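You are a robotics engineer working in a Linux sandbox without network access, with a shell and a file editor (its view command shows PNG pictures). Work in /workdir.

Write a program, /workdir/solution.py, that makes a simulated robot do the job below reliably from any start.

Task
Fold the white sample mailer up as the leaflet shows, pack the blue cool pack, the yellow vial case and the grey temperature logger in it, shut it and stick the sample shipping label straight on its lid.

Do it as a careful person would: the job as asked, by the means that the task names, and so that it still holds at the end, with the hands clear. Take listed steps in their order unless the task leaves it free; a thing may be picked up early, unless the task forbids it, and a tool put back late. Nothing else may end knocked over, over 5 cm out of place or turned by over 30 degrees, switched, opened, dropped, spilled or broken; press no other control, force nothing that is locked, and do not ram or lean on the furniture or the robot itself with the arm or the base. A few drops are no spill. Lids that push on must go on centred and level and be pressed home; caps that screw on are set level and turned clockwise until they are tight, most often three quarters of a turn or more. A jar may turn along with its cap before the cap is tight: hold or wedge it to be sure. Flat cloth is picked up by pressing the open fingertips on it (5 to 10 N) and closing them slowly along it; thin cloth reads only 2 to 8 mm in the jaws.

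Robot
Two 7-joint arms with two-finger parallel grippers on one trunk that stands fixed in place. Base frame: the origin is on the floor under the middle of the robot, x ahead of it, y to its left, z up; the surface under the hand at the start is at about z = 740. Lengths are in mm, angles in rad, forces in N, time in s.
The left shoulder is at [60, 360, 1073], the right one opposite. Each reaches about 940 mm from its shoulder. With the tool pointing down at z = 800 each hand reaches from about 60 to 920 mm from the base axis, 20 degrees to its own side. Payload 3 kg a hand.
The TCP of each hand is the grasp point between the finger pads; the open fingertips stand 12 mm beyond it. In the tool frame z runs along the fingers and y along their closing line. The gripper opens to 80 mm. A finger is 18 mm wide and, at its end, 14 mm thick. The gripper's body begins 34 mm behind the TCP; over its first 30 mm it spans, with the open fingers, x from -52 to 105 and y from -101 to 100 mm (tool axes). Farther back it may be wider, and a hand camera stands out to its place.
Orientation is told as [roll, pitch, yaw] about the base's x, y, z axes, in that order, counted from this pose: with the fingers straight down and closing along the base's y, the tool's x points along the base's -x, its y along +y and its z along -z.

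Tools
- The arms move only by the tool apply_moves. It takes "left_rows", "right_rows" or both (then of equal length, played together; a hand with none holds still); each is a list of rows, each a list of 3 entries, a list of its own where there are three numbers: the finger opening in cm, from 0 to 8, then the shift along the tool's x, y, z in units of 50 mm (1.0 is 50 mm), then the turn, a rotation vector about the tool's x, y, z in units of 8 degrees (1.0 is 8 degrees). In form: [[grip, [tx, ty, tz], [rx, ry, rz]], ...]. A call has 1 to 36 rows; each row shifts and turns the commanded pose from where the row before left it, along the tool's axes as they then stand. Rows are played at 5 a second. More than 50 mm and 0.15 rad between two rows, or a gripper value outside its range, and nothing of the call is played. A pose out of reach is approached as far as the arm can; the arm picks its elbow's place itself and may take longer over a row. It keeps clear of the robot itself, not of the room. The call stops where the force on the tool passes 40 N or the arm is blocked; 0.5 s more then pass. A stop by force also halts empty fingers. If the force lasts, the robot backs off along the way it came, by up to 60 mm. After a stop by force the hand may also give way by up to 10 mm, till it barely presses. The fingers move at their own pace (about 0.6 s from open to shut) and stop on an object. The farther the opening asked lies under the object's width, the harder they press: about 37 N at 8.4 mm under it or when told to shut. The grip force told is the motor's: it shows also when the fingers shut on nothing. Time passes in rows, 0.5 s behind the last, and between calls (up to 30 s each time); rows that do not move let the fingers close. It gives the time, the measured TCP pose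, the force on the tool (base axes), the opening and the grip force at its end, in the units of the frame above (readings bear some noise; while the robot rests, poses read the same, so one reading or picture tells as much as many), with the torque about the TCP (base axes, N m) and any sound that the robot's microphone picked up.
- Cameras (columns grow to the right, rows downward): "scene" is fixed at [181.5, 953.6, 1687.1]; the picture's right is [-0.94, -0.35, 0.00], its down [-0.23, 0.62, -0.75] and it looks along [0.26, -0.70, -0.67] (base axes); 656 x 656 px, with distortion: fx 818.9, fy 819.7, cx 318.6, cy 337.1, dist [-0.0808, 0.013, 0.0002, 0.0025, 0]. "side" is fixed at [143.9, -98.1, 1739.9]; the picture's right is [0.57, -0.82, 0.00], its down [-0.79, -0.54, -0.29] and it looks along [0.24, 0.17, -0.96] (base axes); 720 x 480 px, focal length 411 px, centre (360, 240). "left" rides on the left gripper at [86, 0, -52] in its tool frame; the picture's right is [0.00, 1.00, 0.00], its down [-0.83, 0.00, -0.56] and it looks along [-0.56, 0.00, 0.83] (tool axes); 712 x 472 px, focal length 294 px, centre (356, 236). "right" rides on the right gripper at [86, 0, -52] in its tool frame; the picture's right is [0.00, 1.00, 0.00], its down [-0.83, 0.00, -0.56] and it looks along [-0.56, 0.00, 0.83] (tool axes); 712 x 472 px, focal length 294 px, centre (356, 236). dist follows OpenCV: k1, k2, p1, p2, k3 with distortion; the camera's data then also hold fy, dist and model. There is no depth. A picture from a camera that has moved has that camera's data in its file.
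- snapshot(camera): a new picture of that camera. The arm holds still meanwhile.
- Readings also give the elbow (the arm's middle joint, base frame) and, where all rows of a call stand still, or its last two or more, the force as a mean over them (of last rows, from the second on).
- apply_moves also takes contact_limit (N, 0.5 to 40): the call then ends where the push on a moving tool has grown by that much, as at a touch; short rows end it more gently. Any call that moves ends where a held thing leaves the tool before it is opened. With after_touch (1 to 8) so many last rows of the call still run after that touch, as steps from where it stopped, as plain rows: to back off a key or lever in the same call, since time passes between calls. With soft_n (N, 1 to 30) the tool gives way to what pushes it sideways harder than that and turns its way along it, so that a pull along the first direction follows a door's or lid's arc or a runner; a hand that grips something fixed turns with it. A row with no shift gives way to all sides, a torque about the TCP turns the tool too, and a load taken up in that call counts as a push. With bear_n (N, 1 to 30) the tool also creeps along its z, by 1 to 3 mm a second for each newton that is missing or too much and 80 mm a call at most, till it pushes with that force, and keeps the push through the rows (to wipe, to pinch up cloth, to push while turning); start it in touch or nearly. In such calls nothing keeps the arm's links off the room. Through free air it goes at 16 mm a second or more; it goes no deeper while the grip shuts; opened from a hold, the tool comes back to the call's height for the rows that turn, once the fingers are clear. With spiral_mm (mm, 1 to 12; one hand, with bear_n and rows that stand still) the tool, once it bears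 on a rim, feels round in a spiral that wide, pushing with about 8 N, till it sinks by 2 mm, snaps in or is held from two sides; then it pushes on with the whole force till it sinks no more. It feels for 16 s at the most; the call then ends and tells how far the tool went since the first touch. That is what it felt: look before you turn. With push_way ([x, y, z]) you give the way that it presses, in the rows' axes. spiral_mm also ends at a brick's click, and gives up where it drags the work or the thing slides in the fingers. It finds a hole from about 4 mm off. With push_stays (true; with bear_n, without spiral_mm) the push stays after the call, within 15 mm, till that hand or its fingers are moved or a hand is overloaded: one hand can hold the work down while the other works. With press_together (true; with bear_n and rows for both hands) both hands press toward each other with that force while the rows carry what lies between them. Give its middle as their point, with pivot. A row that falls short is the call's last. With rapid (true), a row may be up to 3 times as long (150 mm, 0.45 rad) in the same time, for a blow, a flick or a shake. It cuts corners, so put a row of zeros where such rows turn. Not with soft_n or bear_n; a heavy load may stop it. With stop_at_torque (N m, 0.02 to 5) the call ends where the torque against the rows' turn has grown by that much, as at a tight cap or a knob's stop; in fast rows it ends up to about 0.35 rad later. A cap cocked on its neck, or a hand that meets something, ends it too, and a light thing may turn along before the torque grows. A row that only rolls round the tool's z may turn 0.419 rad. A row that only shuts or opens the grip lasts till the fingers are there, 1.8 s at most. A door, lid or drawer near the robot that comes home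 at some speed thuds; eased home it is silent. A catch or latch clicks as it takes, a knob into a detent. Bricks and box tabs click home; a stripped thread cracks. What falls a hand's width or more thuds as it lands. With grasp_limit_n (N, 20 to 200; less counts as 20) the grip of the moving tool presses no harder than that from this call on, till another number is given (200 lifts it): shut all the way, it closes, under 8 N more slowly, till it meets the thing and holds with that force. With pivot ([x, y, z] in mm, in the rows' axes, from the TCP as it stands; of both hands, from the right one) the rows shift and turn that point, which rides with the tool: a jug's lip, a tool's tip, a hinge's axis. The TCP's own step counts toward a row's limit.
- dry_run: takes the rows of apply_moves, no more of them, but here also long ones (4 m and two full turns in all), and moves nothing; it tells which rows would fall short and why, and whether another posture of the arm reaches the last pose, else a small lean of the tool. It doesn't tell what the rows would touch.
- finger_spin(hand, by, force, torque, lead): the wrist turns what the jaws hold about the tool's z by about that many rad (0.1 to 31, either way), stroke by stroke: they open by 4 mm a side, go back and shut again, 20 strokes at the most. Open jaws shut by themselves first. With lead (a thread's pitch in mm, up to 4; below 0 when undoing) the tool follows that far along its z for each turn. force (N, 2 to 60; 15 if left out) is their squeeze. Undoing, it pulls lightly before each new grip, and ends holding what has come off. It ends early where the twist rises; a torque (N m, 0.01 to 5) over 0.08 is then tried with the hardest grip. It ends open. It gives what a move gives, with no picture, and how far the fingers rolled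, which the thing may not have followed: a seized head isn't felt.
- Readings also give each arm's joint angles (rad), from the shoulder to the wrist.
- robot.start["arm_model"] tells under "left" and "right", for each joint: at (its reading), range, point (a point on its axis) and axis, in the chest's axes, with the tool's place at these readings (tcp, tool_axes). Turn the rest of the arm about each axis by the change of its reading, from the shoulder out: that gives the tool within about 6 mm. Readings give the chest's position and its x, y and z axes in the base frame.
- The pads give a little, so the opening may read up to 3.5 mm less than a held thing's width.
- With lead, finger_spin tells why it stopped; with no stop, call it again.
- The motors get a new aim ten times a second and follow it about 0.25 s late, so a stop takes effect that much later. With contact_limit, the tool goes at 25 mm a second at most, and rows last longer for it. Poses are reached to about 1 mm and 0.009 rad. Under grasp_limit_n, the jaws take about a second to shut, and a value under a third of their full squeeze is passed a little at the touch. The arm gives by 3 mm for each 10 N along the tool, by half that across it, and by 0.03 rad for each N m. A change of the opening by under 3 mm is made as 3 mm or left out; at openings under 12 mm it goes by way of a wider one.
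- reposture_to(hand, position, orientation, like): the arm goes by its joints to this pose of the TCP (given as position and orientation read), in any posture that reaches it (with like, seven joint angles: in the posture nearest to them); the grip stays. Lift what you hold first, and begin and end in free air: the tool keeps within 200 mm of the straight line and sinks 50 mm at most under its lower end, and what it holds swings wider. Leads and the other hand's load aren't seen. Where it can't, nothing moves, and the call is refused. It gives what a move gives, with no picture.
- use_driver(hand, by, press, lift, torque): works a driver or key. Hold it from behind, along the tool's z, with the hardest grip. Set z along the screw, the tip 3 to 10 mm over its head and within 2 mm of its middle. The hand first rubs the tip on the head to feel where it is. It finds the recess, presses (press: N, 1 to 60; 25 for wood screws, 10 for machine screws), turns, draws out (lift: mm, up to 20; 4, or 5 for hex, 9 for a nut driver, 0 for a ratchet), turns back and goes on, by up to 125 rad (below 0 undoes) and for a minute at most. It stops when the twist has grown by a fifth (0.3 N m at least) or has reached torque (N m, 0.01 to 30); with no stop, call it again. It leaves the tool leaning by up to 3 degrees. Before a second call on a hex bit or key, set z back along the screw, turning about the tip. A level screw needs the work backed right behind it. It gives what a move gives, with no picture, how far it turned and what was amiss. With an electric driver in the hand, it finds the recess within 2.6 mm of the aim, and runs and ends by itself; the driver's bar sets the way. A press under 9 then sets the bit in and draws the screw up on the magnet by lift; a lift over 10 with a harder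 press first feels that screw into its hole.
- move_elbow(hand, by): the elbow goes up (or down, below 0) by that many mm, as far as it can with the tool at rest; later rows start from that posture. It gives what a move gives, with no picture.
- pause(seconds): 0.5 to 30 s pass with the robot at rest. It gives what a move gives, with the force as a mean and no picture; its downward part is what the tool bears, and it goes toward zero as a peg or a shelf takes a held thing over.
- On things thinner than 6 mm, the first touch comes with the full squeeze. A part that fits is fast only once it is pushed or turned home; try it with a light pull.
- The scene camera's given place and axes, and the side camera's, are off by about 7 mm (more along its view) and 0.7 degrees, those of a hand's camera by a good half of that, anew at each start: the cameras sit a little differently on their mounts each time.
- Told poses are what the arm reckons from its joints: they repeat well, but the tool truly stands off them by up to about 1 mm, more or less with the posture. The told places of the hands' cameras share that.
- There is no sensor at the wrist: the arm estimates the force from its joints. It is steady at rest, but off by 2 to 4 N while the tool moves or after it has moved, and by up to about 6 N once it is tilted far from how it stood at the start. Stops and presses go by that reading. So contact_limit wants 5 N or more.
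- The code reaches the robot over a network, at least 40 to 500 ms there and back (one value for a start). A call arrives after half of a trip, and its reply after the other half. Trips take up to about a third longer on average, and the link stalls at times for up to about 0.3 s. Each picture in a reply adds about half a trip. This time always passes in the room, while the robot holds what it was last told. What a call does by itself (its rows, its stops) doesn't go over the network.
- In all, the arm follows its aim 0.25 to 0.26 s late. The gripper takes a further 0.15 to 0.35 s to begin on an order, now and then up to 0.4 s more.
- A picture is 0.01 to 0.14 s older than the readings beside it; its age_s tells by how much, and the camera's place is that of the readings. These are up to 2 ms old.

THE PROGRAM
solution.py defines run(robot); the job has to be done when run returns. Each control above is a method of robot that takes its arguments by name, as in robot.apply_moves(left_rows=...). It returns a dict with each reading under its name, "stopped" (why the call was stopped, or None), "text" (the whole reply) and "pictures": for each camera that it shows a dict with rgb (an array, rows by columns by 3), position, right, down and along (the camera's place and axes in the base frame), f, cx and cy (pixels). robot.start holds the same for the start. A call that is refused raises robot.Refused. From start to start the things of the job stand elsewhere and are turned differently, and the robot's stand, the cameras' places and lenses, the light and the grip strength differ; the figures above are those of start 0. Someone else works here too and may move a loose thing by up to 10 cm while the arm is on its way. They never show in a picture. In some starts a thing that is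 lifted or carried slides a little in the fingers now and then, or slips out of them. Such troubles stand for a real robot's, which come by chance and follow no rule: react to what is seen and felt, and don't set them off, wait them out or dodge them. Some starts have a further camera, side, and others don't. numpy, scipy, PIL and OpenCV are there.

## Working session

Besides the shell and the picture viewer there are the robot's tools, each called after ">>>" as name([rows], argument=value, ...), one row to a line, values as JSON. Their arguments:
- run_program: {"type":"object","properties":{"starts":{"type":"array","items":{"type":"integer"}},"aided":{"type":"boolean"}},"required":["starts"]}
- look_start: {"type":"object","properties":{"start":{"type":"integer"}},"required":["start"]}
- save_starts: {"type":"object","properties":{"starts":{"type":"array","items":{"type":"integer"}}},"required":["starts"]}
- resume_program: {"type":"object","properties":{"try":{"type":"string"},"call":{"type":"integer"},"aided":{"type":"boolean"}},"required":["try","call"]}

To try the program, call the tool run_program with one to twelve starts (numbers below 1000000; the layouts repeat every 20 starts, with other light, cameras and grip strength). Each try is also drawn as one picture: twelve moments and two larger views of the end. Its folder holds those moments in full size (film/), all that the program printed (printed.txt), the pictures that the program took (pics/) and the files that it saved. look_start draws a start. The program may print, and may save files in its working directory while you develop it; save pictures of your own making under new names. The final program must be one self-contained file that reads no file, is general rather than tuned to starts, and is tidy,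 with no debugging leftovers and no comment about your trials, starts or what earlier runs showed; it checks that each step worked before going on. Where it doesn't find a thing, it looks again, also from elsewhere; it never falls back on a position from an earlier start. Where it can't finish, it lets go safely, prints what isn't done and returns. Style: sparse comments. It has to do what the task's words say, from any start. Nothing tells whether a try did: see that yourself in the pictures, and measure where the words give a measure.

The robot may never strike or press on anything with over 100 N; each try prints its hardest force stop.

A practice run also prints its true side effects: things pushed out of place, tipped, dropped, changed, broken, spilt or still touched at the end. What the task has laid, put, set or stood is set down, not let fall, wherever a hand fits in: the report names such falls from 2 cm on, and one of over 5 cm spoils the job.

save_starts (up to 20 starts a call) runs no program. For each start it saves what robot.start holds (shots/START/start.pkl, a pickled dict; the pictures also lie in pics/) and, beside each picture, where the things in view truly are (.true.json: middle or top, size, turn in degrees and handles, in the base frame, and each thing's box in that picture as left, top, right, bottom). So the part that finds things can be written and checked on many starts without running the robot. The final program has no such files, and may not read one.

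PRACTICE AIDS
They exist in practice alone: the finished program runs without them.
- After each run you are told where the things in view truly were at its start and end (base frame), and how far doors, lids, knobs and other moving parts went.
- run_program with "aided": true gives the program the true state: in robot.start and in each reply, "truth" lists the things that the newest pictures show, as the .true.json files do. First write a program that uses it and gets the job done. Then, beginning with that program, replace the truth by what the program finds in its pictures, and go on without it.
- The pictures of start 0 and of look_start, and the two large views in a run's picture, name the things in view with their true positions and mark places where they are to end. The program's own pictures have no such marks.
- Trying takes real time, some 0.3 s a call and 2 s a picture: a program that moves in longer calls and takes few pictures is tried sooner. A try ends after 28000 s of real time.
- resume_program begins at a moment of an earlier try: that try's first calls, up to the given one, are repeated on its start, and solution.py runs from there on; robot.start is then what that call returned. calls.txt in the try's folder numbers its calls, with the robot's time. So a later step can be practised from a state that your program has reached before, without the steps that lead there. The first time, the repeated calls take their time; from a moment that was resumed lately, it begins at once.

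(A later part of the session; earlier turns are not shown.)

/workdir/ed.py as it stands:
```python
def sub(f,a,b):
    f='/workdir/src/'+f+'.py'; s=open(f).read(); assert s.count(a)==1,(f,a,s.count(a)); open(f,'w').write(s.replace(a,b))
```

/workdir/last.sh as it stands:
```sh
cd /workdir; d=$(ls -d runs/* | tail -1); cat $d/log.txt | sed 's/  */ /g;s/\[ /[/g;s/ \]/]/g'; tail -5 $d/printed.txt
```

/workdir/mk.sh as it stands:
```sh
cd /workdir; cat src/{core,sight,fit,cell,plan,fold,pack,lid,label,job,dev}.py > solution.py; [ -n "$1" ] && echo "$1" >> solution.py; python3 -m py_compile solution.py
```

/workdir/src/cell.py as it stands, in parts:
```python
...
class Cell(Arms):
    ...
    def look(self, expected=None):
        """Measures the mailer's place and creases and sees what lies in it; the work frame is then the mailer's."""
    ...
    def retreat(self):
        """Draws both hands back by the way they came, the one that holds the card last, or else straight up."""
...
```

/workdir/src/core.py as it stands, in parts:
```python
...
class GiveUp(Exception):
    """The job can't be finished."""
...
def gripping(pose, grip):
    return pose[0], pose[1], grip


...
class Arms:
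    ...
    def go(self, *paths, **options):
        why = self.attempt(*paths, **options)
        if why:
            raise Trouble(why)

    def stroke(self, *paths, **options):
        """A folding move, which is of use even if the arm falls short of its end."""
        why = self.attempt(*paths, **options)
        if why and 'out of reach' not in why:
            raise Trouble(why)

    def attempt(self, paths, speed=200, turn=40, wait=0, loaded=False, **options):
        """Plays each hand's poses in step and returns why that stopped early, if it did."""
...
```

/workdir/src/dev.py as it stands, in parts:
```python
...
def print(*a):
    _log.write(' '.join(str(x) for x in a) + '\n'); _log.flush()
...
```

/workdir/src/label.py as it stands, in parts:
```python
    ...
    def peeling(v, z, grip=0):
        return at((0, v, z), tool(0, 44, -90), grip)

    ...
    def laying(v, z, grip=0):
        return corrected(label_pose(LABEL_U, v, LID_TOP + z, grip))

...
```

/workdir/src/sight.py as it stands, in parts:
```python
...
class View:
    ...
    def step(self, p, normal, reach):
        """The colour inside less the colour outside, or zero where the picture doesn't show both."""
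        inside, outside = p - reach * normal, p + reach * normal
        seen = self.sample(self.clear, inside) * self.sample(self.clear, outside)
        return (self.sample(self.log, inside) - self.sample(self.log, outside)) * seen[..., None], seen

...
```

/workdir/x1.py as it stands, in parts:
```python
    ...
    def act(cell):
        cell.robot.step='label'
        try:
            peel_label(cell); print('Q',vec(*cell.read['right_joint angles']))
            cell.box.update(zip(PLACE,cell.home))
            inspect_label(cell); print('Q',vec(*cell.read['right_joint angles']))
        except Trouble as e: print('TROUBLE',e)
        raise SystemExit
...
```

>>> run_program(starts=[5,12,14,3,8,10], aided=true)

```text
start 5: the program ran to its end; ended at 61 s after 27 calls; force stops 1, the hardest at 40 N; side effects: wm label is still touched; picture: runs/083_start5/film.png
truly, at the start (base frame, mm): white sample mailer middle [409.0, -113.0, 741.0], turned -84.0 degrees; blue cool pack middle [373.0, 233.0, 748.0], turned -92.0 degrees; white sample mailer inside top [413.0, -113.0, 743.0], turned -84.0 degrees; yellow vial case middle [599.0, 146.0, 749.0], turned 143.0 degrees; grey temperature logger middle [414.0, -431.0, 748.0], turned 45.0 degrees; sample shipping label middle [504.0, -383.0, 815.0], turned -67.0 degrees; white sample mailer left back ear middle [480.0, 10.0, 741.0], turned to 0.0 degrees (shut 90.0, open 0.0); white sample mailer left lid wing middle [567.0, 8.0, 741.0], turned to 0.0 degrees (shut 90.0, open 0.0); white sample mailer left wall top middle [392.0, 41.0, 741.0], turned to 0.0 degrees (shut 90.0, open 0.0); white sample mailer left outer wall middle [395.0, 9.0, 741.0], turned to -0.0 degrees (shut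 90.0, open 0.0); white sample mailer left inner wall middle [388.0, 72.0, 741.0], turned to 0.0 degrees (shut 90.0, open 0.0); white sample mailer back wall middle [494.0, -104.0, 741.0], turned to -0.0 degrees (shut 90.0, open 0.0); label feeder middle [544.0, -367.0, 777.0], turned -67.0 degrees; white sample mailer lid middle [577.0, -95.0, 741.0], turned to -0.0 degrees (shut 90.0, open 0.0); white sample mailer left front ear middle [313.0, -8.0, 741.0], turned to -0.0 degrees (shut 90.0, open 0.0); white sample mailer tuck flap middle [657.0, -86.0, 741.0], turned to -0.0 degrees (shut 90.0, open 0.0)
truly, at the end (base frame, mm): white sample mailer middle [409.0, -113.0, 741.0], turned -84.0 degrees; blue cool pack middle [373.0, 233.0, 748.0], turned -92.0 degrees; white sample mailer inside top [413.0, -113.0, 743.0], turned -84.0 degrees; yellow vial case middle [599.0, 146.0, 749.0], turned 143.0 degrees; grey temperature logger middle [414.0, -431.0, 748.0], turned 45.0 degrees; sample shipping label middle [507.0, -382.0, 825.0], turned -67.0 degrees; label feeder middle [544.0, -367.0, 777.0], turned -67.0 degrees; white sample mailer right inner wall middle [429.0, -299.0, 741.0], turned to 0.0 degrees (shut 90.0, open 0.0); white sample mailer right wall top middle [425.0, -267.0, 741.0], turned to 0.0 degrees (shut 90.0, open 0.0); white sample mailer right outer wall middle [422.0, -235.0, 741.0], turned to -0.0 degrees (shut 90.0, open 0.0); white sample mailer right back ear middle [505.0, -218.0, 741.0], turned to 0.0 degrees (shut 90.0, open 0.0); white sample mailer right front ear middle [337.0, -236.0, 741.0], turned to -0.0 degrees (shut 90.0, open 0.0); white sample mailer right lid wing middle [589.0, -197.0, 741.0], turned to 0.0 degrees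 (shut 90.0, open 0.0); white sample mailer left inner wall middle [388.0, 72.0, 741.0], turned to 0.0 degrees (shut 90.0, open 0.0); white sample mailer left wall top middle [392.0, 41.0, 741.0], turned to 0.0 degrees (shut 90.0, open 0.0); white sample mailer left back ear middle [480.0, 10.0, 741.0], turned to 0.0 degrees (shut 90.0, open 0.0)
truly, parts that move: white sample mailer left back ear turns from 90 (shut) to 0 (open) degrees: 0 at the start, 0 to 0 on the way, 0 at the end; white sample mailer left lid wing turns from 90 (shut) to 0 (open) degrees: 0 at the start, 0 to 0 on the way, 0 at the end; white sample mailer left wall top turns from 90 (shut) to 0 (open) degrees: 0 at the start, 0 to 0 on the way, 0 at the end; white sample mailer left outer wall turns from 90 (shut) to 0 (open) degrees: -0 at the start, -0 to -0 on the way, -0 at the end; white sample mailer left inner wall turns from 90 (shut) to 0 (open) degrees: 0 at the start, 0 to 0 on the way, 0 at the end; white sample mailer back wall turns from 90 (shut) to 0 (open) degrees: -0 at the start, -0 to -0 on the way, -0 at the end; white sample mailer lid turns from 90 (shut) to 0 (open) degrees: -0 at the start, -0 to -0 on the way, -0 at the end; white sample mailer left front ear turns from 90 (shut) to 0 (open) degrees: -0 at the start, -0 to -0 on the way, -0 at the end

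start 12: the program ran to its end; ended at 94 s after 38 calls; force stops 0; side effects: wm label is still touched; picture: runs/083_start12/film.png
truly, at the start (base frame, mm): white sample mailer middle [388.0, -9.0, 741.0], turned -87.0 degrees; blue cool pack middle [393.0, 365.0, 748.0], turned -131.0 degrees; white sample mailer inside top [392.0, -9.0, 743.0], turned -87.0 degrees; yellow vial case middle [517.0, 300.0, 749.0], turned 43.0 degrees; grey temperature logger middle [356.0, -286.0, 748.0], turned -38.0 degrees; sample shipping label middle [507.0, -257.0, 815.0], turned -81.0 degrees; label feeder middle [549.0, -250.0, 777.0], turned -81.0 degrees; mailer leaflet middle [791.0, 142.0, 873.0], turned -92.0 degrees; white sample mailer right lid wing middle [563.0, -104.0, 741.0], turned to 0.0 degrees (shut 90.0, open 0.0); white sample mailer right back ear middle [478.0, -120.0, 741.0], turned to 0.0 degrees (shut 90.0, open 0.0); white sample mailer right inner wall middle [397.0, -195.0, 741.0], turned to 0.0 degrees (shut 90.0, open 0.0); white sample mailer right wall top middle [395.0, -164.0, 741.0], turned to 0.0 degrees (shut 90.0, open 0.0); white sample mailer right outer wall middle [394.0, -131.0, 741.0], turned to -0.0 degrees (shut 90.0, open 0.0); white sample mailer left lid wing middle [553.0, 102.0, 741.0], turned to 0.0 degrees (shut 90.0, open 0.0); white sample mailer lid middle [557.0, -1.0, 741.0], turned to -0.0 degrees (shut 90.0, open 0.0); white sample mailer left back ear middle [466.0, 110.0, 741.0], turned to 0.0 degrees (shut 90.0, open 0.0)
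truly, at the end (base frame, mm): white sample mailer middle [388.0, -9.0, 741.0], turned -87.0 degrees; blue cool pack middle [393.0, 365.0, 748.0], turned -131.0 degrees; white sample mailer inside top [392.0, -9.0, 743.0], turned -87.0 degrees; yellow vial case middle [517.0, 300.0, 749.0], turned 43.0 degrees; grey temperature logger middle [356.0, -286.0, 748.0], turned -38.0 degrees; sample shipping label middle [481.0, 31.0, 856.0], turned -90.0 degrees; white sample mailer back wall middle [474.0, -5.0, 741.0], turned to -0.0 degrees (shut 90.0, open 0.0); white sample mailer left back ear middle [466.0, 110.0, 741.0], turned to 0.0 degrees (shut 90.0, open 0.0); white sample mailer left outer wall middle [382.0, 113.0, 741.0], turned to -0.0 degrees (shut 90.0, open 0.0); white sample mailer lid middle [557.0, -1.0, 741.0], turned to -0.0 degrees (shut 90.0, open 0.0); white sample mailer left lid wing middle [553.0, 102.0, 741.0], turned to 0.0 degrees (shut 90.0, open 0.0); white sample mailer left wall top middle [380.0, 146.0, 741.0], turned to 0.0 degrees (shut 90.0, open 0.0); white sample mailer front wall middle [303.0, -13.0, 741.0], turned to 0.0 degrees (shut 90.0, open 0.0); white sample mailer right back ear middle [478.0, -120.0, 741.0], turned to 0.0 degrees (shut 90.0, open 0.0); white sample mailer left inner wall middle [379.0, 177.0, 741.0], turned to 0.0 degrees (shut 90.0, open 0.0); white sample mailer left front ear middle [298.0, 102.0, 741.0], turned to -0.0 degrees (shut 90.0, open 0.0)
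truly, parts that move: white sample mailer right lid wing turns from 90 (shut) to 0 (open) degrees: 0 at the start, 0 to 0 on the way, 0 at the end; white sample mailer right back ear turns from 90 (shut) to 0 (open) degrees: 0 at the start, 0 to 0 on the way, 0 at the end; white sample mailer right inner wall turns from 90 (shut) to 0 (open) degrees: 0 at the start, 0 to 0 on the way, 0 at the end; white sample mailer right wall top turns from 90 (shut) to 0 (open) degrees: 0 at the start, 0 to 0 on the way, 0 at the end; white sample mailer right outer wall turns from 90 (shut) to 0 (open) degrees: -0 at the start, -0 to -0 on the way, -0 at the end; white sample mailer left lid wing turns from 90 (shut) to 0 (open) degrees: 0 at the start, 0 to 0 on the way, 0 at the end; white sample mailer lid turns from 90 (shut) to 0 (open) degrees: -0 at the start, -0 to -0 on the way, -0 at the end; white sample mailer left back ear turns from 90 (shut) to 0 (open) degrees: 0 at the start, 0 to 0 on the way, 0 at the end

start 14: the program ran to its end; ended at 81 s after 40 calls; force stops 0; side effects: wm label is still touched; picture: runs/083_start14/film.png
truly, at the start (base frame, mm): white sample mailer middle [459.0, -130.0, 741.0], turned -94.0 degrees; blue cool pack middle [487.0, 257.0, 748.0], turned 22.0 degrees; white sample mailer inside top [463.0, -130.0, 743.0], turned -94.0 degrees; yellow vial case middle [668.0, 120.0, 749.0], turned 42.0 degrees; grey temperature logger middle [394.0, -423.0, 748.0], turned 53.0 degrees; sample shipping label middle [602.0, -366.0, 815.0], turned -66.0 degrees; white sample mailer left inner wall middle [472.0, 57.0, 741.0], turned to 0.0 degrees (shut 90.0, open 0.0); white sample mailer left wall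 top middle [470.0, 25.0, 741.0], turned to 0.0 degrees (shut 90.0, open 0.0); white sample mailer left outer wall middle [467.0, -7.0, 741.0], turned to -0.0 degrees (shut 90.0, open 0.0); white sample mailer left back ear middle [551.0, -21.0, 741.0], turned to 0.0 degrees (shut 90.0, open 0.0); white sample mailer left front ear middle [383.0, -9.0, 741.0], turned to -0.0 degrees (shut 90.0, open 0.0); white sample mailer right inner wall middle [445.0, -316.0, 741.0], turned to 0.0 degrees (shut 90.0, open 0.0); white sample mailer left lid wing middle [636.0, -39.0, 741.0], turned to 0.0 degrees (shut 90.0, open 0.0); white sample mailer right wall top middle [447.0, -284.0, 741.0], turned to 0.0 degrees (shut 90.0, open 0.0); white sample mailer back wall middle [544.0, -136.0, 741.0], turned to -0.0 degrees (shut 90.0, open 0.0); white sample mailer right outer wall middle [450.0, -252.0, 741.0], turned to -0.0 degrees (shut 90.0, open 0.0)
truly, at the end (base frame, mm): white sample mailer middle [459.0, -130.0, 741.0], turned -94.0 degrees; blue cool pack middle [487.0, 257.0, 748.0], turned 22.0 degrees; white sample mailer inside top [463.0, -130.0, 743.0], turned -94.0 degrees; yellow vial case middle [668.0, 120.0, 749.0], turned 42.0 degrees; grey temperature logger middle [394.0, -423.0, 748.0], turned 53.0 degrees; sample shipping label middle [526.0, -115.0, 856.0], turned -90.0 degrees; white sample mailer back wall middle [544.0, -136.0, 741.0], turned to -0.0 degrees (shut 90.0, open 0.0); white sample mailer left outer wall middle [467.0, -7.0, 741.0], turned to -0.0 degrees (shut 90.0, open 0.0); white sample mailer left back ear middle [551.0, -21.0, 741.0], turned to 0.0 degrees (shut 90.0, open 0.0); white sample mailer front wall middle [374.0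, -123.0, 741.0], turned to 0.0 degrees (shut 90.0, open 0.0); white sample mailer lid middle [628.0, -142.0, 741.0], turned to -0.0 degrees (shut 90.0, open 0.0); white sample mailer left wall top middle [470.0, 25.0, 741.0], turned to 0.0 degrees (shut 90.0, open 0.0); white sample mailer right back ear middle [534.0, -250.0, 741.0], turned to 0.0 degrees (shut 90.0, open 0.0); white sample mailer right outer wall middle [450.0, -252.0, 741.0], turned to -0.0 degrees (shut 90.0, open 0.0); white sample mailer left front ear middle [383.0, -9.0, 741.0], turned to -0.0 degrees (shut 90.0, open 0.0); white sample mailer left lid wing middle [636.0, -39.0, 741.0], turned to 0.0 degrees (shut 90.0, open 0.0)
truly, parts that move: white sample mailer left inner wall turns from 90 (shut) to 0 (open) degrees: 0 at the start, 0 to 0 on the way, 0 at the end; white sample mailer left wall top turns from 90 (shut) to 0 (open) degrees: 0 at the start, 0 to 0 on the way, 0 at the end; white sample mailer left outer wall turns from 90 (shut) to 0 (open) degrees: -0 at the start, -0 to -0 on the way, -0 at the end; white sample mailer left back ear turns from 90 (shut) to 0 (open) degrees: 0 at the start, 0 to 0 on the way, 0 at the end; white sample mailer left front ear turns from 90 (shut) to 0 (open) degrees: -0 at the start, -0 to -0 on the way, -0 at the end; white sample mailer right inner wall turns from 90 (shut) to 0 (open) degrees: 0 at the start, 0 to 0 on the way, 0 at the end; white sample mailer left lid wing turns from 90 (shut) to 0 (open) degrees: 0 at the start, 0 to 0 on the way, 0 at the end; white sample mailer right wall top turns from 90 (shut) to 0 (open) degrees: 0 at the start, 0 to 0 on the way, 0 at the end

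start 3: the program ran to its end; ended at 89 s after 34 calls; force stops 0; side effects: wm label is still touched; picture: runs/083_start3/film.png
truly, at the start (base frame, mm): white sample mailer middle [574.0, -62.0, 741.0], turned -72.0 degrees; blue cool pack middle [537.0, 258.0, 748.0], turned -130.0 degrees; white sample mailer inside top [578.0, -61.0, 743.0], turned -72.0 degrees; yellow vial case middle [781.0, 265.0, 749.0], turned 170.0 degrees; grey temperature logger middle [543.0, -330.0, 748.0], turned -169.0 degrees; sample shipping label middle [709.0, -341.0, 815.0], turned -67.0 degrees; white sample mailer left lid wing middle [703.0, 90.0, 741.0], turned to 0.0 degrees (shut 90.0, open 0.0); white sample mailer left back ear middle [618.0, 74.0, 741.0], turned to 0.0 degrees (shut 90.0, open 0.0); white sample mailer right front ear middle [531.0, -197.0, 741.0], turned to -0.0 degrees (shut 90.0, open 0.0); white sample mailer left inner wall middle [515.0, 115.0, 741.0], turned to 0.0 degrees (shut 90.0, open 0.0); white sample mailer left wall top middle [525.0, 85.0, 741.0], turned to 0.0 degrees (shut 90.0, open 0.0); white sample mailer right inner wall middle [633.0, -239.0, 741.0], turned to 0.0 degrees (shut 90.0, open 0.0); white sample mailer right wall top middle [623.0, -209.0, 741.0], turned to 0.0 degrees (shut 90.0, open 0.0); white sample mailer right outer wall middle [613.0, -178.0, 741.0], turned to -0.0 degrees (shut 90.0, open 0.0); white sample mailer left outer wall middle [536.0, 54.0, 741.0], turned to -0.0 degrees (shut 90.0, open 0.0); white sample mailer lid middle [735.0, -8.0, 741.0], turned to -0.0 degrees (shut 90.0, open 0.0)
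truly, at the end (base frame, mm): white sample mailer middle [574.0, -62.0, 741.0], turned -72.0 degrees; blue cool pack middle [537.0, 258.0, 748.0], turned -130.0 degrees; white sample mailer inside top [578.0, -61.0, 743.0], turned -72.0 degrees; yellow vial case middle [781.0, 265.0, 749.0], turned 170.0 degrees; grey temperature logger middle [543.0, -330.0, 748.0], turned -169.0 degrees; sample shipping label middle [546.0, -95.0, 855.0], turned -90.0 degrees; white sample mailer front wall middle [494.0, -89.0, 741.0], turned to 0.0 degrees (shut 90.0, open 0.0); white sample mailer right front ear middle [531.0, -197.0, 741.0], turned to -0.0 degrees (shut 90.0, open 0.0); white sample mailer left front ear middle [458.0, 20.0, 741.0], turned to -0.0 degrees (shut 90.0, open 0.0); white sample mailer right outer wall middle [613.0, -178.0, 741.0], turned to -0.0 degrees (shut 90.0, open 0.0); white sample mailer left outer wall middle [536.0, 54.0, 741.0], turned to -0.0 degrees (shut 90.0, open 0.0); white sample mailer back wall middle [656.0, -35.0, 741.0], turned to -0.0 degrees (shut 90.0, open 0.0); white sample mailer right wall top middle [623.0, -209.0, 741.0], turned to 0.0 degrees (shut 90.0, open 0.0); white sample mailer left wall top middle [525.0, 85.0, 741.0], turned to 0.0 degrees (shut 90.0, open 0.0); white sample mailer right back ear middle [691.0, -144.0, 741.0], turned to 0.0 degrees (shut 90.0, open 0.0); white sample mailer right inner wall middle [633.0, -239.0, 741.0], turned to 0.0 degrees (shut 90.0, open 0.0)
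truly, parts that move: white sample mailer left lid wing turns from 90 (shut) to 0 (open) degrees: 0 at the start, 0 to 0 on the way, 0 at the end; white sample mailer left back ear turns from 90 (shut) to 0 (open) degrees: 0 at the start, 0 to 0 on the way, 0 at the end; white sample mailer right front ear turns from 90 (shut) to 0 (open) degrees: -0 at the start, -0 to -0 on the way, -0 at the end; white sample mailer left inner wall turns from 90 (shut) to 0 (open) degrees: 0 at the start, 0 to 0 on the way, 0 at the end; white sample mailer left wall top turns from 90 (shut) to 0 (open) degrees: 0 at the start, 0 to 0 on the way, 0 at the end; white sample mailer right inner wall turns from 90 (shut) to 0 (open) degrees: 0 at the start, 0 to 0 on the way, 0 at the end; white sample mailer right wall top turns from 90 (shut) to 0 (open) degrees: 0 at the start, 0 to 0 on the way, 0 at the end; white sample mailer right outer wall turns from 90 (shut) to 0 (open) degrees: -0 at the start, -0 to -0 on the way, -0 at the end

start 8: the program ran to its end; ended at 76 s after 36 calls; force stops 0; side effects: wm label is still touched; picture: runs/083_start8/film.png
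truly, at the start (base frame, mm): white sample mailer middle [559.0, -40.0, 741.0], turned -116.0 degrees; blue cool pack middle [605.0, 255.0, 748.0], turned 138.0 degrees; white sample mailer inside top [563.0, -41.0, 743.0], turned -116.0 degrees; yellow vial case middle [743.0, 270.0, 749.0], turned -115.0 degrees; grey temperature logger middle [578.0, -400.0, 748.0], turned -96.0 degrees; sample shipping label middle [683.0, -377.0, 815.0], turned -75.0 degrees; white sample mailer right inner wall middle [479.0, -208.0, 741.0], turned to 0.0 degrees (shut 90.0, open 0.0); white sample mailer right wall top middle [492.0, -180.0, 741.0], turned to 0.0 degrees (shut 90.0, open 0.0); white sample mailer right outer wall middle [506.0, -150.0, 741.0], turned to -0.0 degrees (shut 90.0, open 0.0); white sample mailer right front ear middle [434.0, -107.0, 741.0], turned to -0.0 degrees (shut 90.0, open 0.0); white sample mailer right back ear middle [586.0, -180.0, 741.0], turned to 0.0 degrees (shut 90.0, open 0.0); white sample mailer left front ear middle [533.0, 100.0, 741.0], turned to -0.0 degrees (shut 90.0, open 0.0); white sample mailer left wall top middle [626.0, 100.0, 741.0], turned to 0.0 degrees (shut 90.0, open 0.0); white sample mailer left inner wall middle [640.0, 129.0, 741.0], turned to 0.0 degrees (shut 90.0, open 0.0); white sample mailer left outer wall middle [612.0, 71.0, 741.0], turned to -0.0 degrees (shut 90.0, open 0.0); white sample mailer right lid wing middle [668.0, -206.0, 741.0], turned to 0.0 degrees (shut 90.0, open 0.0)
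truly, at the end (base frame, mm): white sample mailer middle [559.0, -40.0, 741.0], turned -116.0 degrees; blue cool pack middle [605.0, 255.0, 748.0], turned 138.0 degrees; white sample mailer inside top [563.0, -41.0, 743.0], turned -116.0 degrees; yellow vial case middle [743.0, 270.0, 749.0], turned -115.0 degrees; grey temperature logger middle [578.0, -400.0, 748.0], turned -96.0 degrees; sample shipping label middle [502.0, -149.0, 856.0], turned -90.0 degrees; white sample mailer right wall top middle [492.0, -180.0, 741.0], turned to 0.0 degrees (shut 90.0, open 0.0); white sample mailer right outer wall middle [506.0, -150.0, 741.0], turned to -0.0 degrees (shut 90.0, open 0.0); white sample mailer right front ear middle [434.0, -107.0, 741.0], turned to -0.0 degrees (shut 90.0, open 0.0); white sample mailer right inner wall middle [479.0, -208.0, 741.0], turned to 0.0 degrees (shut 90.0, open 0.0); white sample mailer right back ear middle [586.0, -180.0, 741.0], turned to 0.0 degrees (shut 90.0, open 0.0); white sample mailer front wall middle [482.0, -3.0, 741.0], turned to 0.0 degrees (shut 90.0, open 0.0); white sample mailer back wall middle [636.0, -77.0, 741.0], turned to -0.0 degrees (shut 90.0, open 0.0); white sample mailer right lid wing middle [668.0, -206.0, 741.0], turned to 0.0 degrees (shut 90.0, open 0.0); white sample mailer lid middle [712.0, -113.0, 741.0], turned to -0.0 degrees (shut 90.0, open 0.0); white sample mailer left front ear middle [533.0, 100.0, 741.0], turned to -0.0 degrees (shut 90.0, open 0.0)
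truly, parts that move: white sample mailer right inner wall turns from 90 (shut) to 0 (open) degrees: 0 at the start, 0 to 0 on the way, 0 at the end; white sample mailer right wall top turns from 90 (shut) to 0 (open) degrees: 0 at the start, 0 to 0 on the way, 0 at the end; white sample mailer right outer wall turns from 90 (shut) to 0 (open) degrees: -0 at the start, -0 to -0 on the way, -0 at the end; white sample mailer right front ear turns from 90 (shut) to 0 (open) degrees: -0 at the start, -0 to -0 on the way, -0 at the end; white sample mailer right back ear turns from 90 (shut) to 0 (open) degrees: 0 at the start, 0 to 0 on the way, 0 at the end; white sample mailer left front ear turns from 90 (shut) to 0 (open) degrees: -0 at the start, -0 to -0 on the way, -0 at the end; white sample mailer left wall top turns from 90 (shut) to 0 (open) degrees: 0 at the start, 0 to 0 on the way, 0 at the end; white sample mailer left inner wall turns from 90 (shut) to 0 (open) degrees: 0 at the start, 0 to 0 on the way, 0 at the end

start 10: the program ran to its end; ended at 79 s after 34 calls; force stops 0; side effects: wm label is still touched; picture: runs/083_start10/film.png
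truly, at the start (base frame, mm): white sample mailer middle [484.0, -27.0, 741.0], turned -63.0 degrees; blue cool pack middle [489.0, 347.0, 748.0], turned 166.0 degrees; white sample mailer inside top [487.0, -26.0, 743.0], turned -63.0 degrees; yellow vial case middle [658.0, 286.0, 749.0], turned -74.0 degrees; grey temperature logger middle [479.0, -288.0, 748.0], turned -115.0 degrees; sample shipping label middle [661.0, -286.0, 815.0], turned -67.0 degrees; white sample mailer right inner wall middle [568.0, -194.0, 741.0], turned to 0.0 degrees (shut 90.0, open 0.0); label feeder middle [701.0, -269.0, 777.0], turned -67.0 degrees; white sample mailer right wall top middle [554.0, -166.0, 741.0], turned to 0.0 degrees (shut 90.0, open 0.0); white sample mailer right front ear middle [460.0, -168.0, 741.0], turned to -0.0 degrees (shut 90.0, open 0.0); white sample mailer left lid wing middle [589.0, 141.0, 741.0], turned to 0.0 degrees (shut 90.0, open 0.0); white sample mailer right outer wall middle [539.0, -137.0, 741.0], turned to -0.0 degrees (shut 90.0, open 0.0); white sample mailer left back ear middle [507.0, 113.0, 741.0], turned to 0.0 degrees (shut 90.0, open 0.0); white sample mailer right back ear middle [611.0, -92.0, 741.0], turned to 0.0 degrees (shut 90.0, open 0.0); white sample mailer tuck flap middle [707.0, 85.0, 741.0], turned to -0.0 degrees (shut 90.0, open 0.0); white sample mailer lid middle [635.0, 49.0, 741.0], turned to -0.0 degrees (shut 90.0, open 0.0)
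truly, at the end (base frame, mm): white sample mailer middle [484.0, -27.0, 741.0], turned -63.0 degrees; blue cool pack middle [489.0, 347.0, 748.0], turned 166.0 degrees; white sample mailer inside top [487.0, -26.0, 743.0], turned -63.0 degrees; yellow vial case middle [658.0, 286.0, 749.0], turned -74.0 degrees; grey temperature logger middle [479.0, -288.0, 748.0], turned -115.0 degrees; sample shipping label middle [558.0, -34.0, 856.0], turned -90.0 degrees; white sample mailer back wall middle [560.0, 11.0, 741.0], turned to -0.0 degrees (shut 90.0, open 0.0); white sample mailer right outer wall middle [539.0, -137.0, 741.0], turned to -0.0 degrees (shut 90.0, open 0.0); white sample mailer right back ear middle [611.0, -92.0, 741.0], turned to 0.0 degrees (shut 90.0, open 0.0); white sample mailer front wall middle [408.0, -66.0, 741.0], turned to 0.0 degrees (shut 90.0, open 0.0); white sample mailer right wall top middle [554.0, -166.0, 741.0], turned to 0.0 degrees (shut 90.0, open 0.0); white sample mailer lid middle [635.0, 49.0, 741.0], turned to -0.0 degrees (shut 90.0, open 0.0); white sample mailer right front ear middle [460.0, -168.0, 741.0], turned to -0.0 degrees (shut 90.0, open 0.0); white sample mailer left back ear middle [507.0, 113.0, 741.0], turned to 0.0 degrees (shut 90.0, open 0.0); white sample mailer left outer wall middle [429.0, 82.0, 741.0], turned to -0.0 degrees (shut 90.0, open 0.0); white sample mailer right lid wing middle [683.0, -43.0, 741.0], turned to 0.0 degrees (shut 90.0, open 0.0)
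truly, parts that move: white sample mailer right inner wall turns from 90 (shut) to 0 (open) degrees: 0 at the start, 0 to 0 on the way, 0 at the end; white sample mailer right wall top turns from 90 (shut) to 0 (open) degrees: 0 at the start, 0 to 0 on the way, 0 at the end; white sample mailer right front ear turns from 90 (shut) to 0 (open) degrees: -0 at the start, -0 to -0 on the way, -0 at the end; white sample mailer left lid wing turns from 90 (shut) to 0 (open) degrees: 0 at the start, 0 to 0 on the way, 0 at the end; white sample mailer right outer wall turns from 90 (shut) to 0 (open) degrees: -0 at the start, -0 to -0 on the way, -0 at the end; white sample mailer left back ear turns from 90 (shut) to 0 (open) degrees: 0 at the start, 0 to 0 on the way, 0 at the end; white sample mailer right back ear turns from 90 (shut) to 0 (open) degrees: 0 at the start, 0 to 0 on the way, 0 at the end; white sample mailer tuck flap turns from 90 (shut) to 0 (open) degrees: -0 at the start, -0 to -0 on the way, -0 at the end
```

```bash
cd /workdir; for s in 5 12 14 3 8 10; do echo == $s; grep -h "fly [0-9]\|refused\|^Q\|TROU\|  ! \|dry" runs/083_start$s/log.txt | sed 's/reposture_to it found no way there; nothing moved//' | cut -c1-150; done; tail -8 runs/083_start5/log.txt | cut -c1-200
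```

```text
== 5
  fly 22 r -0.9 0.2 0.7 2.6 2.4 0.4 1.7 -> -2.2 0.7 2.2 2.6 2.5 -0.3 1.5 peel_label act
  ! 27 stopped in row 5 (right hand): the force on the tool passed its limit at 40 N 
TROUBLE stopped in row 5 (right hand): the force on the tool passed its limit at 40 N (the readings are from after the stop); the commanded pose is no
== 12
  fly 22 r 2.0 1.2 -1.2 2.7 2.6 0.8 -2.9 -> 2.5 1.1 -2.0 2.9 1.8 0.6 -2.6 peel_label act
Q [ 2.3  1.1 -1.5  2.9  2.4  0.6 -2.9]
  refused 29  inspect_label act
  fly 31 r 2.0 0.9 -1.3 2.6 0.6 0.8 -1.4 -> 2.3 1.0 -1.9 2.5 0.4 1.2 -1.5 inspect_label act
  refused 31  inspect_label act
  fly 33 r 1.7 0.8 -0.9 2.2 -0.6 1.0 -0.3 -> 2.0 0.4 -1.2 2.2 -0.8 1.3 -0.4 inspect_label act
  fly 34 r 1.1 0.6 0.0 1.9 -1.6 0.9 0.9 -> 1.2 -0.0 -0.3 2.4 -1.6 0.8 0.6 inspect_label act
Q [ 1.2  0.3 -0.2  2.4 -1.8  0.7  1. ]
== 14
  fly 22 r -0.7 0.5 0.7 2.3 2.4 0.2 1.7 -> -1.7 0.6 1.8 2.3 2.4 -0.3 1.7 peel_label act
Q [-1.4  0.4  1.4  2.4  2.4  0.   1.7]
  refused 29  inspect_label act
  fly 31 r -1.7 0.6 1.8 2.3 2.4 0.8 1.7 -> -1.7 0.7 1.8 2.3 2.4 0.7 1.7 inspect_label act
  refused 31  inspect_label act
  fly 33 r -1.0 0.6 1.3 2.3 1.2 0.8 1.5 -> -1.0 0.5 1.3 2.3 1.2 0.8 1.5 inspect_label act
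  refused 33  inspect_label act
  fly 35 r -0.3 0.5 0.8 2.3 0.0 0.8 1.3 -> 0.0 0.0 0.5 2.2 0.4 1.2 1.2 inspect_label act
  fly 36 r 0.9 0.4 0.0 2.3 -2.0 0.8 1.1 -> 0.6 -0.2 -0.0 2.6 -1.9 0.5 0.7 inspect_label act
Q [ 0.6  0.1  0.   2.6 -2.3  0.7  1.2]
== 3
  fly 22 r -1.1 1.1 1.0 2.0 -2.2 0.2 -0.5 -> -1.6 1.5 1.6 2.3 -1.8 0.8 -1.1 peel_label act
Q [-1.5  1.3  1.3  2.2 -1.9  0.5 -0.9]
  fly 30 r 0.9 0.5 -0.0 2.2 -1.9 0.7 1.0 -> 0.6 -0.1 -0.0 2.5 -1.9 0.5 0.7 inspect_label act
Q [ 0.6  0.2  0.   2.5 -2.2  0.7  1.1]
== 8
  fly 22 r -1.2 1.0 1.0 2.1 -2.4 0.3 -0.2 -> -0.9 0.2 0.6 2.1 -2.1 -0.3 0.1 peel_label act
Q [-1.3  0.7  1.1  2.2 -2.3  0.1 -0.2]
  refused 29  inspect_label act
  fly 31 r -0.8 0.2 0.5 2.1 -2.1 0.8 0.1 -> -0.8 0.2 0.5 2.1 -2.1 0.7 0.1 inspect_label act
  fly 32 r 0.9 0.3 0.0 2.4 -2.0 0.8 1.1 -> 0.4 -0.3 0.1 2.7 -2.0 0.4 0.7 inspect_label act
Q [ 0.5  0.1  0.1  2.7 -2.3  0.7  1.2]
== 10
  fly 22 r -1.2 1.1 1.1 2.2 -2.4 0.3 -0.3 -> -1.6 1.4 1.7 2.4 -1.8 0.9 -0.9 peel_label act
Q [-1.5  1.3  1.4  2.4 -2.1  0.6 -0.8]
  fly 30 r 0.9 0.6 -0.0 2.0 -1.8 0.8 0.9 -> 0.5 -0.0 0.2 2.4 -1.8 0.6 0.6 inspect_label act
Q [ 0.5  0.3  0.2  2.3 -2.1  0.7  1. ]
[21 t=48 fly:313] r[  0.6 -21.1 279.4] e[-0.2 -0.7 -0.6] F[ 1  0 -1] g80 | box [-285.1   16.4    1. ] y-17.0 t0 LAB[ 0.6 -1.6 75. ] y-0 t0 z[74. 76.] 
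  fly 22 r -0.9 0.2 0.7 2.6 2.4 0.4 1.7 -> -2.2 0.7 2.2 2.6 2.5 -0.3 1.5 peel_label act
[24 t=56 fly:318] r[ -0.7 -59.  110.8] e[-0.7 -0.5 -0. ] F[-1  0  0] g32 | box [-285.1   16.4    1. ] y-17.0 t0 LAB[ 0.6 -1.6 75. ] y-0 t0 z[74. 76.] 
[25 t=58 peel_label:1471] r[  0.4 -30.8  84.9] e[0.4 0.7 0.1] F[ 0  1 -2] g32 | box [-285.1   16.4    1. ] y-17.0 t0 LAB[ 0.6 -1.6 75. ] y-0 t0 z[74. 76.] 
[26 t=59 peel_label:1472] r[  0.3 -32.   84.6] e[ 0.3  0.5 -1.2] F[ 0  0 -1] g15 | box [-285.1   16.4    1. ] y-17.0 t0 LAB[ 1.  -0.7 79. ] y-0 t0 z[75. 83.] 
  ! 27 stopped in row 5 (right hand): the force on the tool passed its limit at 40 N 
[27 t=60 peel_label:1473] r[  0.8 -34.   95. ] e[0.8 2.6 2.2] F[-1  2  0] g0 | box [-285.1   16.4    1. ] y-17.0 t0 LAB[ 0.9  1.5 85. ] y-0 t0 z[75. 95.] 
TROUBLE stopped in row 5 (right hand): the force on the tool passed its limit at 40 N (the readings are from after the stop); the commanded pose is now the measured one
```

```bash
cd /workdir; python3 - <<'E'
from ed import sub
sub('cell','''self.edge = self.leaflet = self.feeder = self.start = self.home = None
        self.labelled, self.pressed, self.seen = False, None, None''','''self.edge = self.leaflet = self.feeder = self.start = self.home = None
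        self.labelled, self.laden, self.pressed, self.seen = False, None, None, None''')
sub('cell','''        straight = {h: [lifted''','''        poses = {h: gripping(pose, 0) if h == self.laden else pose for h, pose in poses.items()}
        straight = {h: [lifted''')
sub('label','''        cell.go({'right': peeling(-24, 77, 15)}, wait=2)
        cell.go({'right': peeling(-28, 84)}, wait=4, grasp_limit_n=25)
        cell.stroke({'right': [peeling(-40, 92), peeling(-55, 115), peeling(-55, 160)]}, 40)
''','''        cell.attempt({'right': peeling(-24, 77, 15)}, wait=2)
        cell.laden = 'right'
        cell.attempt({'right': peeling(-28, 84)}, wait=4, grasp_limit_n=25)
        for v, z in ((-40, 92), (-55, 115), (-55, 160)):
            cell.attempt({'right': peeling(v, z)}, 40)
''')
sub('label','''    cell.go({'right': [laying(-80, 60, 12)''','''    cell.laden = None
    cell.go({'right': [laying(-80, 60, 12)''')
sub('job','''def achieve(cell, step):''','''def tried(cell, name, act):
    try:
        act(cell)
        return True
    except Trouble as why:
        print(f'{name}: {why}')
        cell.retreat()
        return False


def achieve(cell, step):''')
sub('job','''        try:
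            step.act(cell)
        except Trouble as why:
            print(f'{step.name}: {why}')
            cell.retreat()
        if step.creases is not None:
            cell.look(step.creases)
''','''        tried(cell, step.name, step.act)
        if step.creases is not None and not any(tried(cell, 'looking', lambda cell: cell.look(step.creases)) for _ in range(3)):
            raise GiveUp('the hands get no view of the mailer')
''')
sub('dev',"labelled pressed","labelled laden pressed")
E
bash mk.sh
```

```text
(no output)
```

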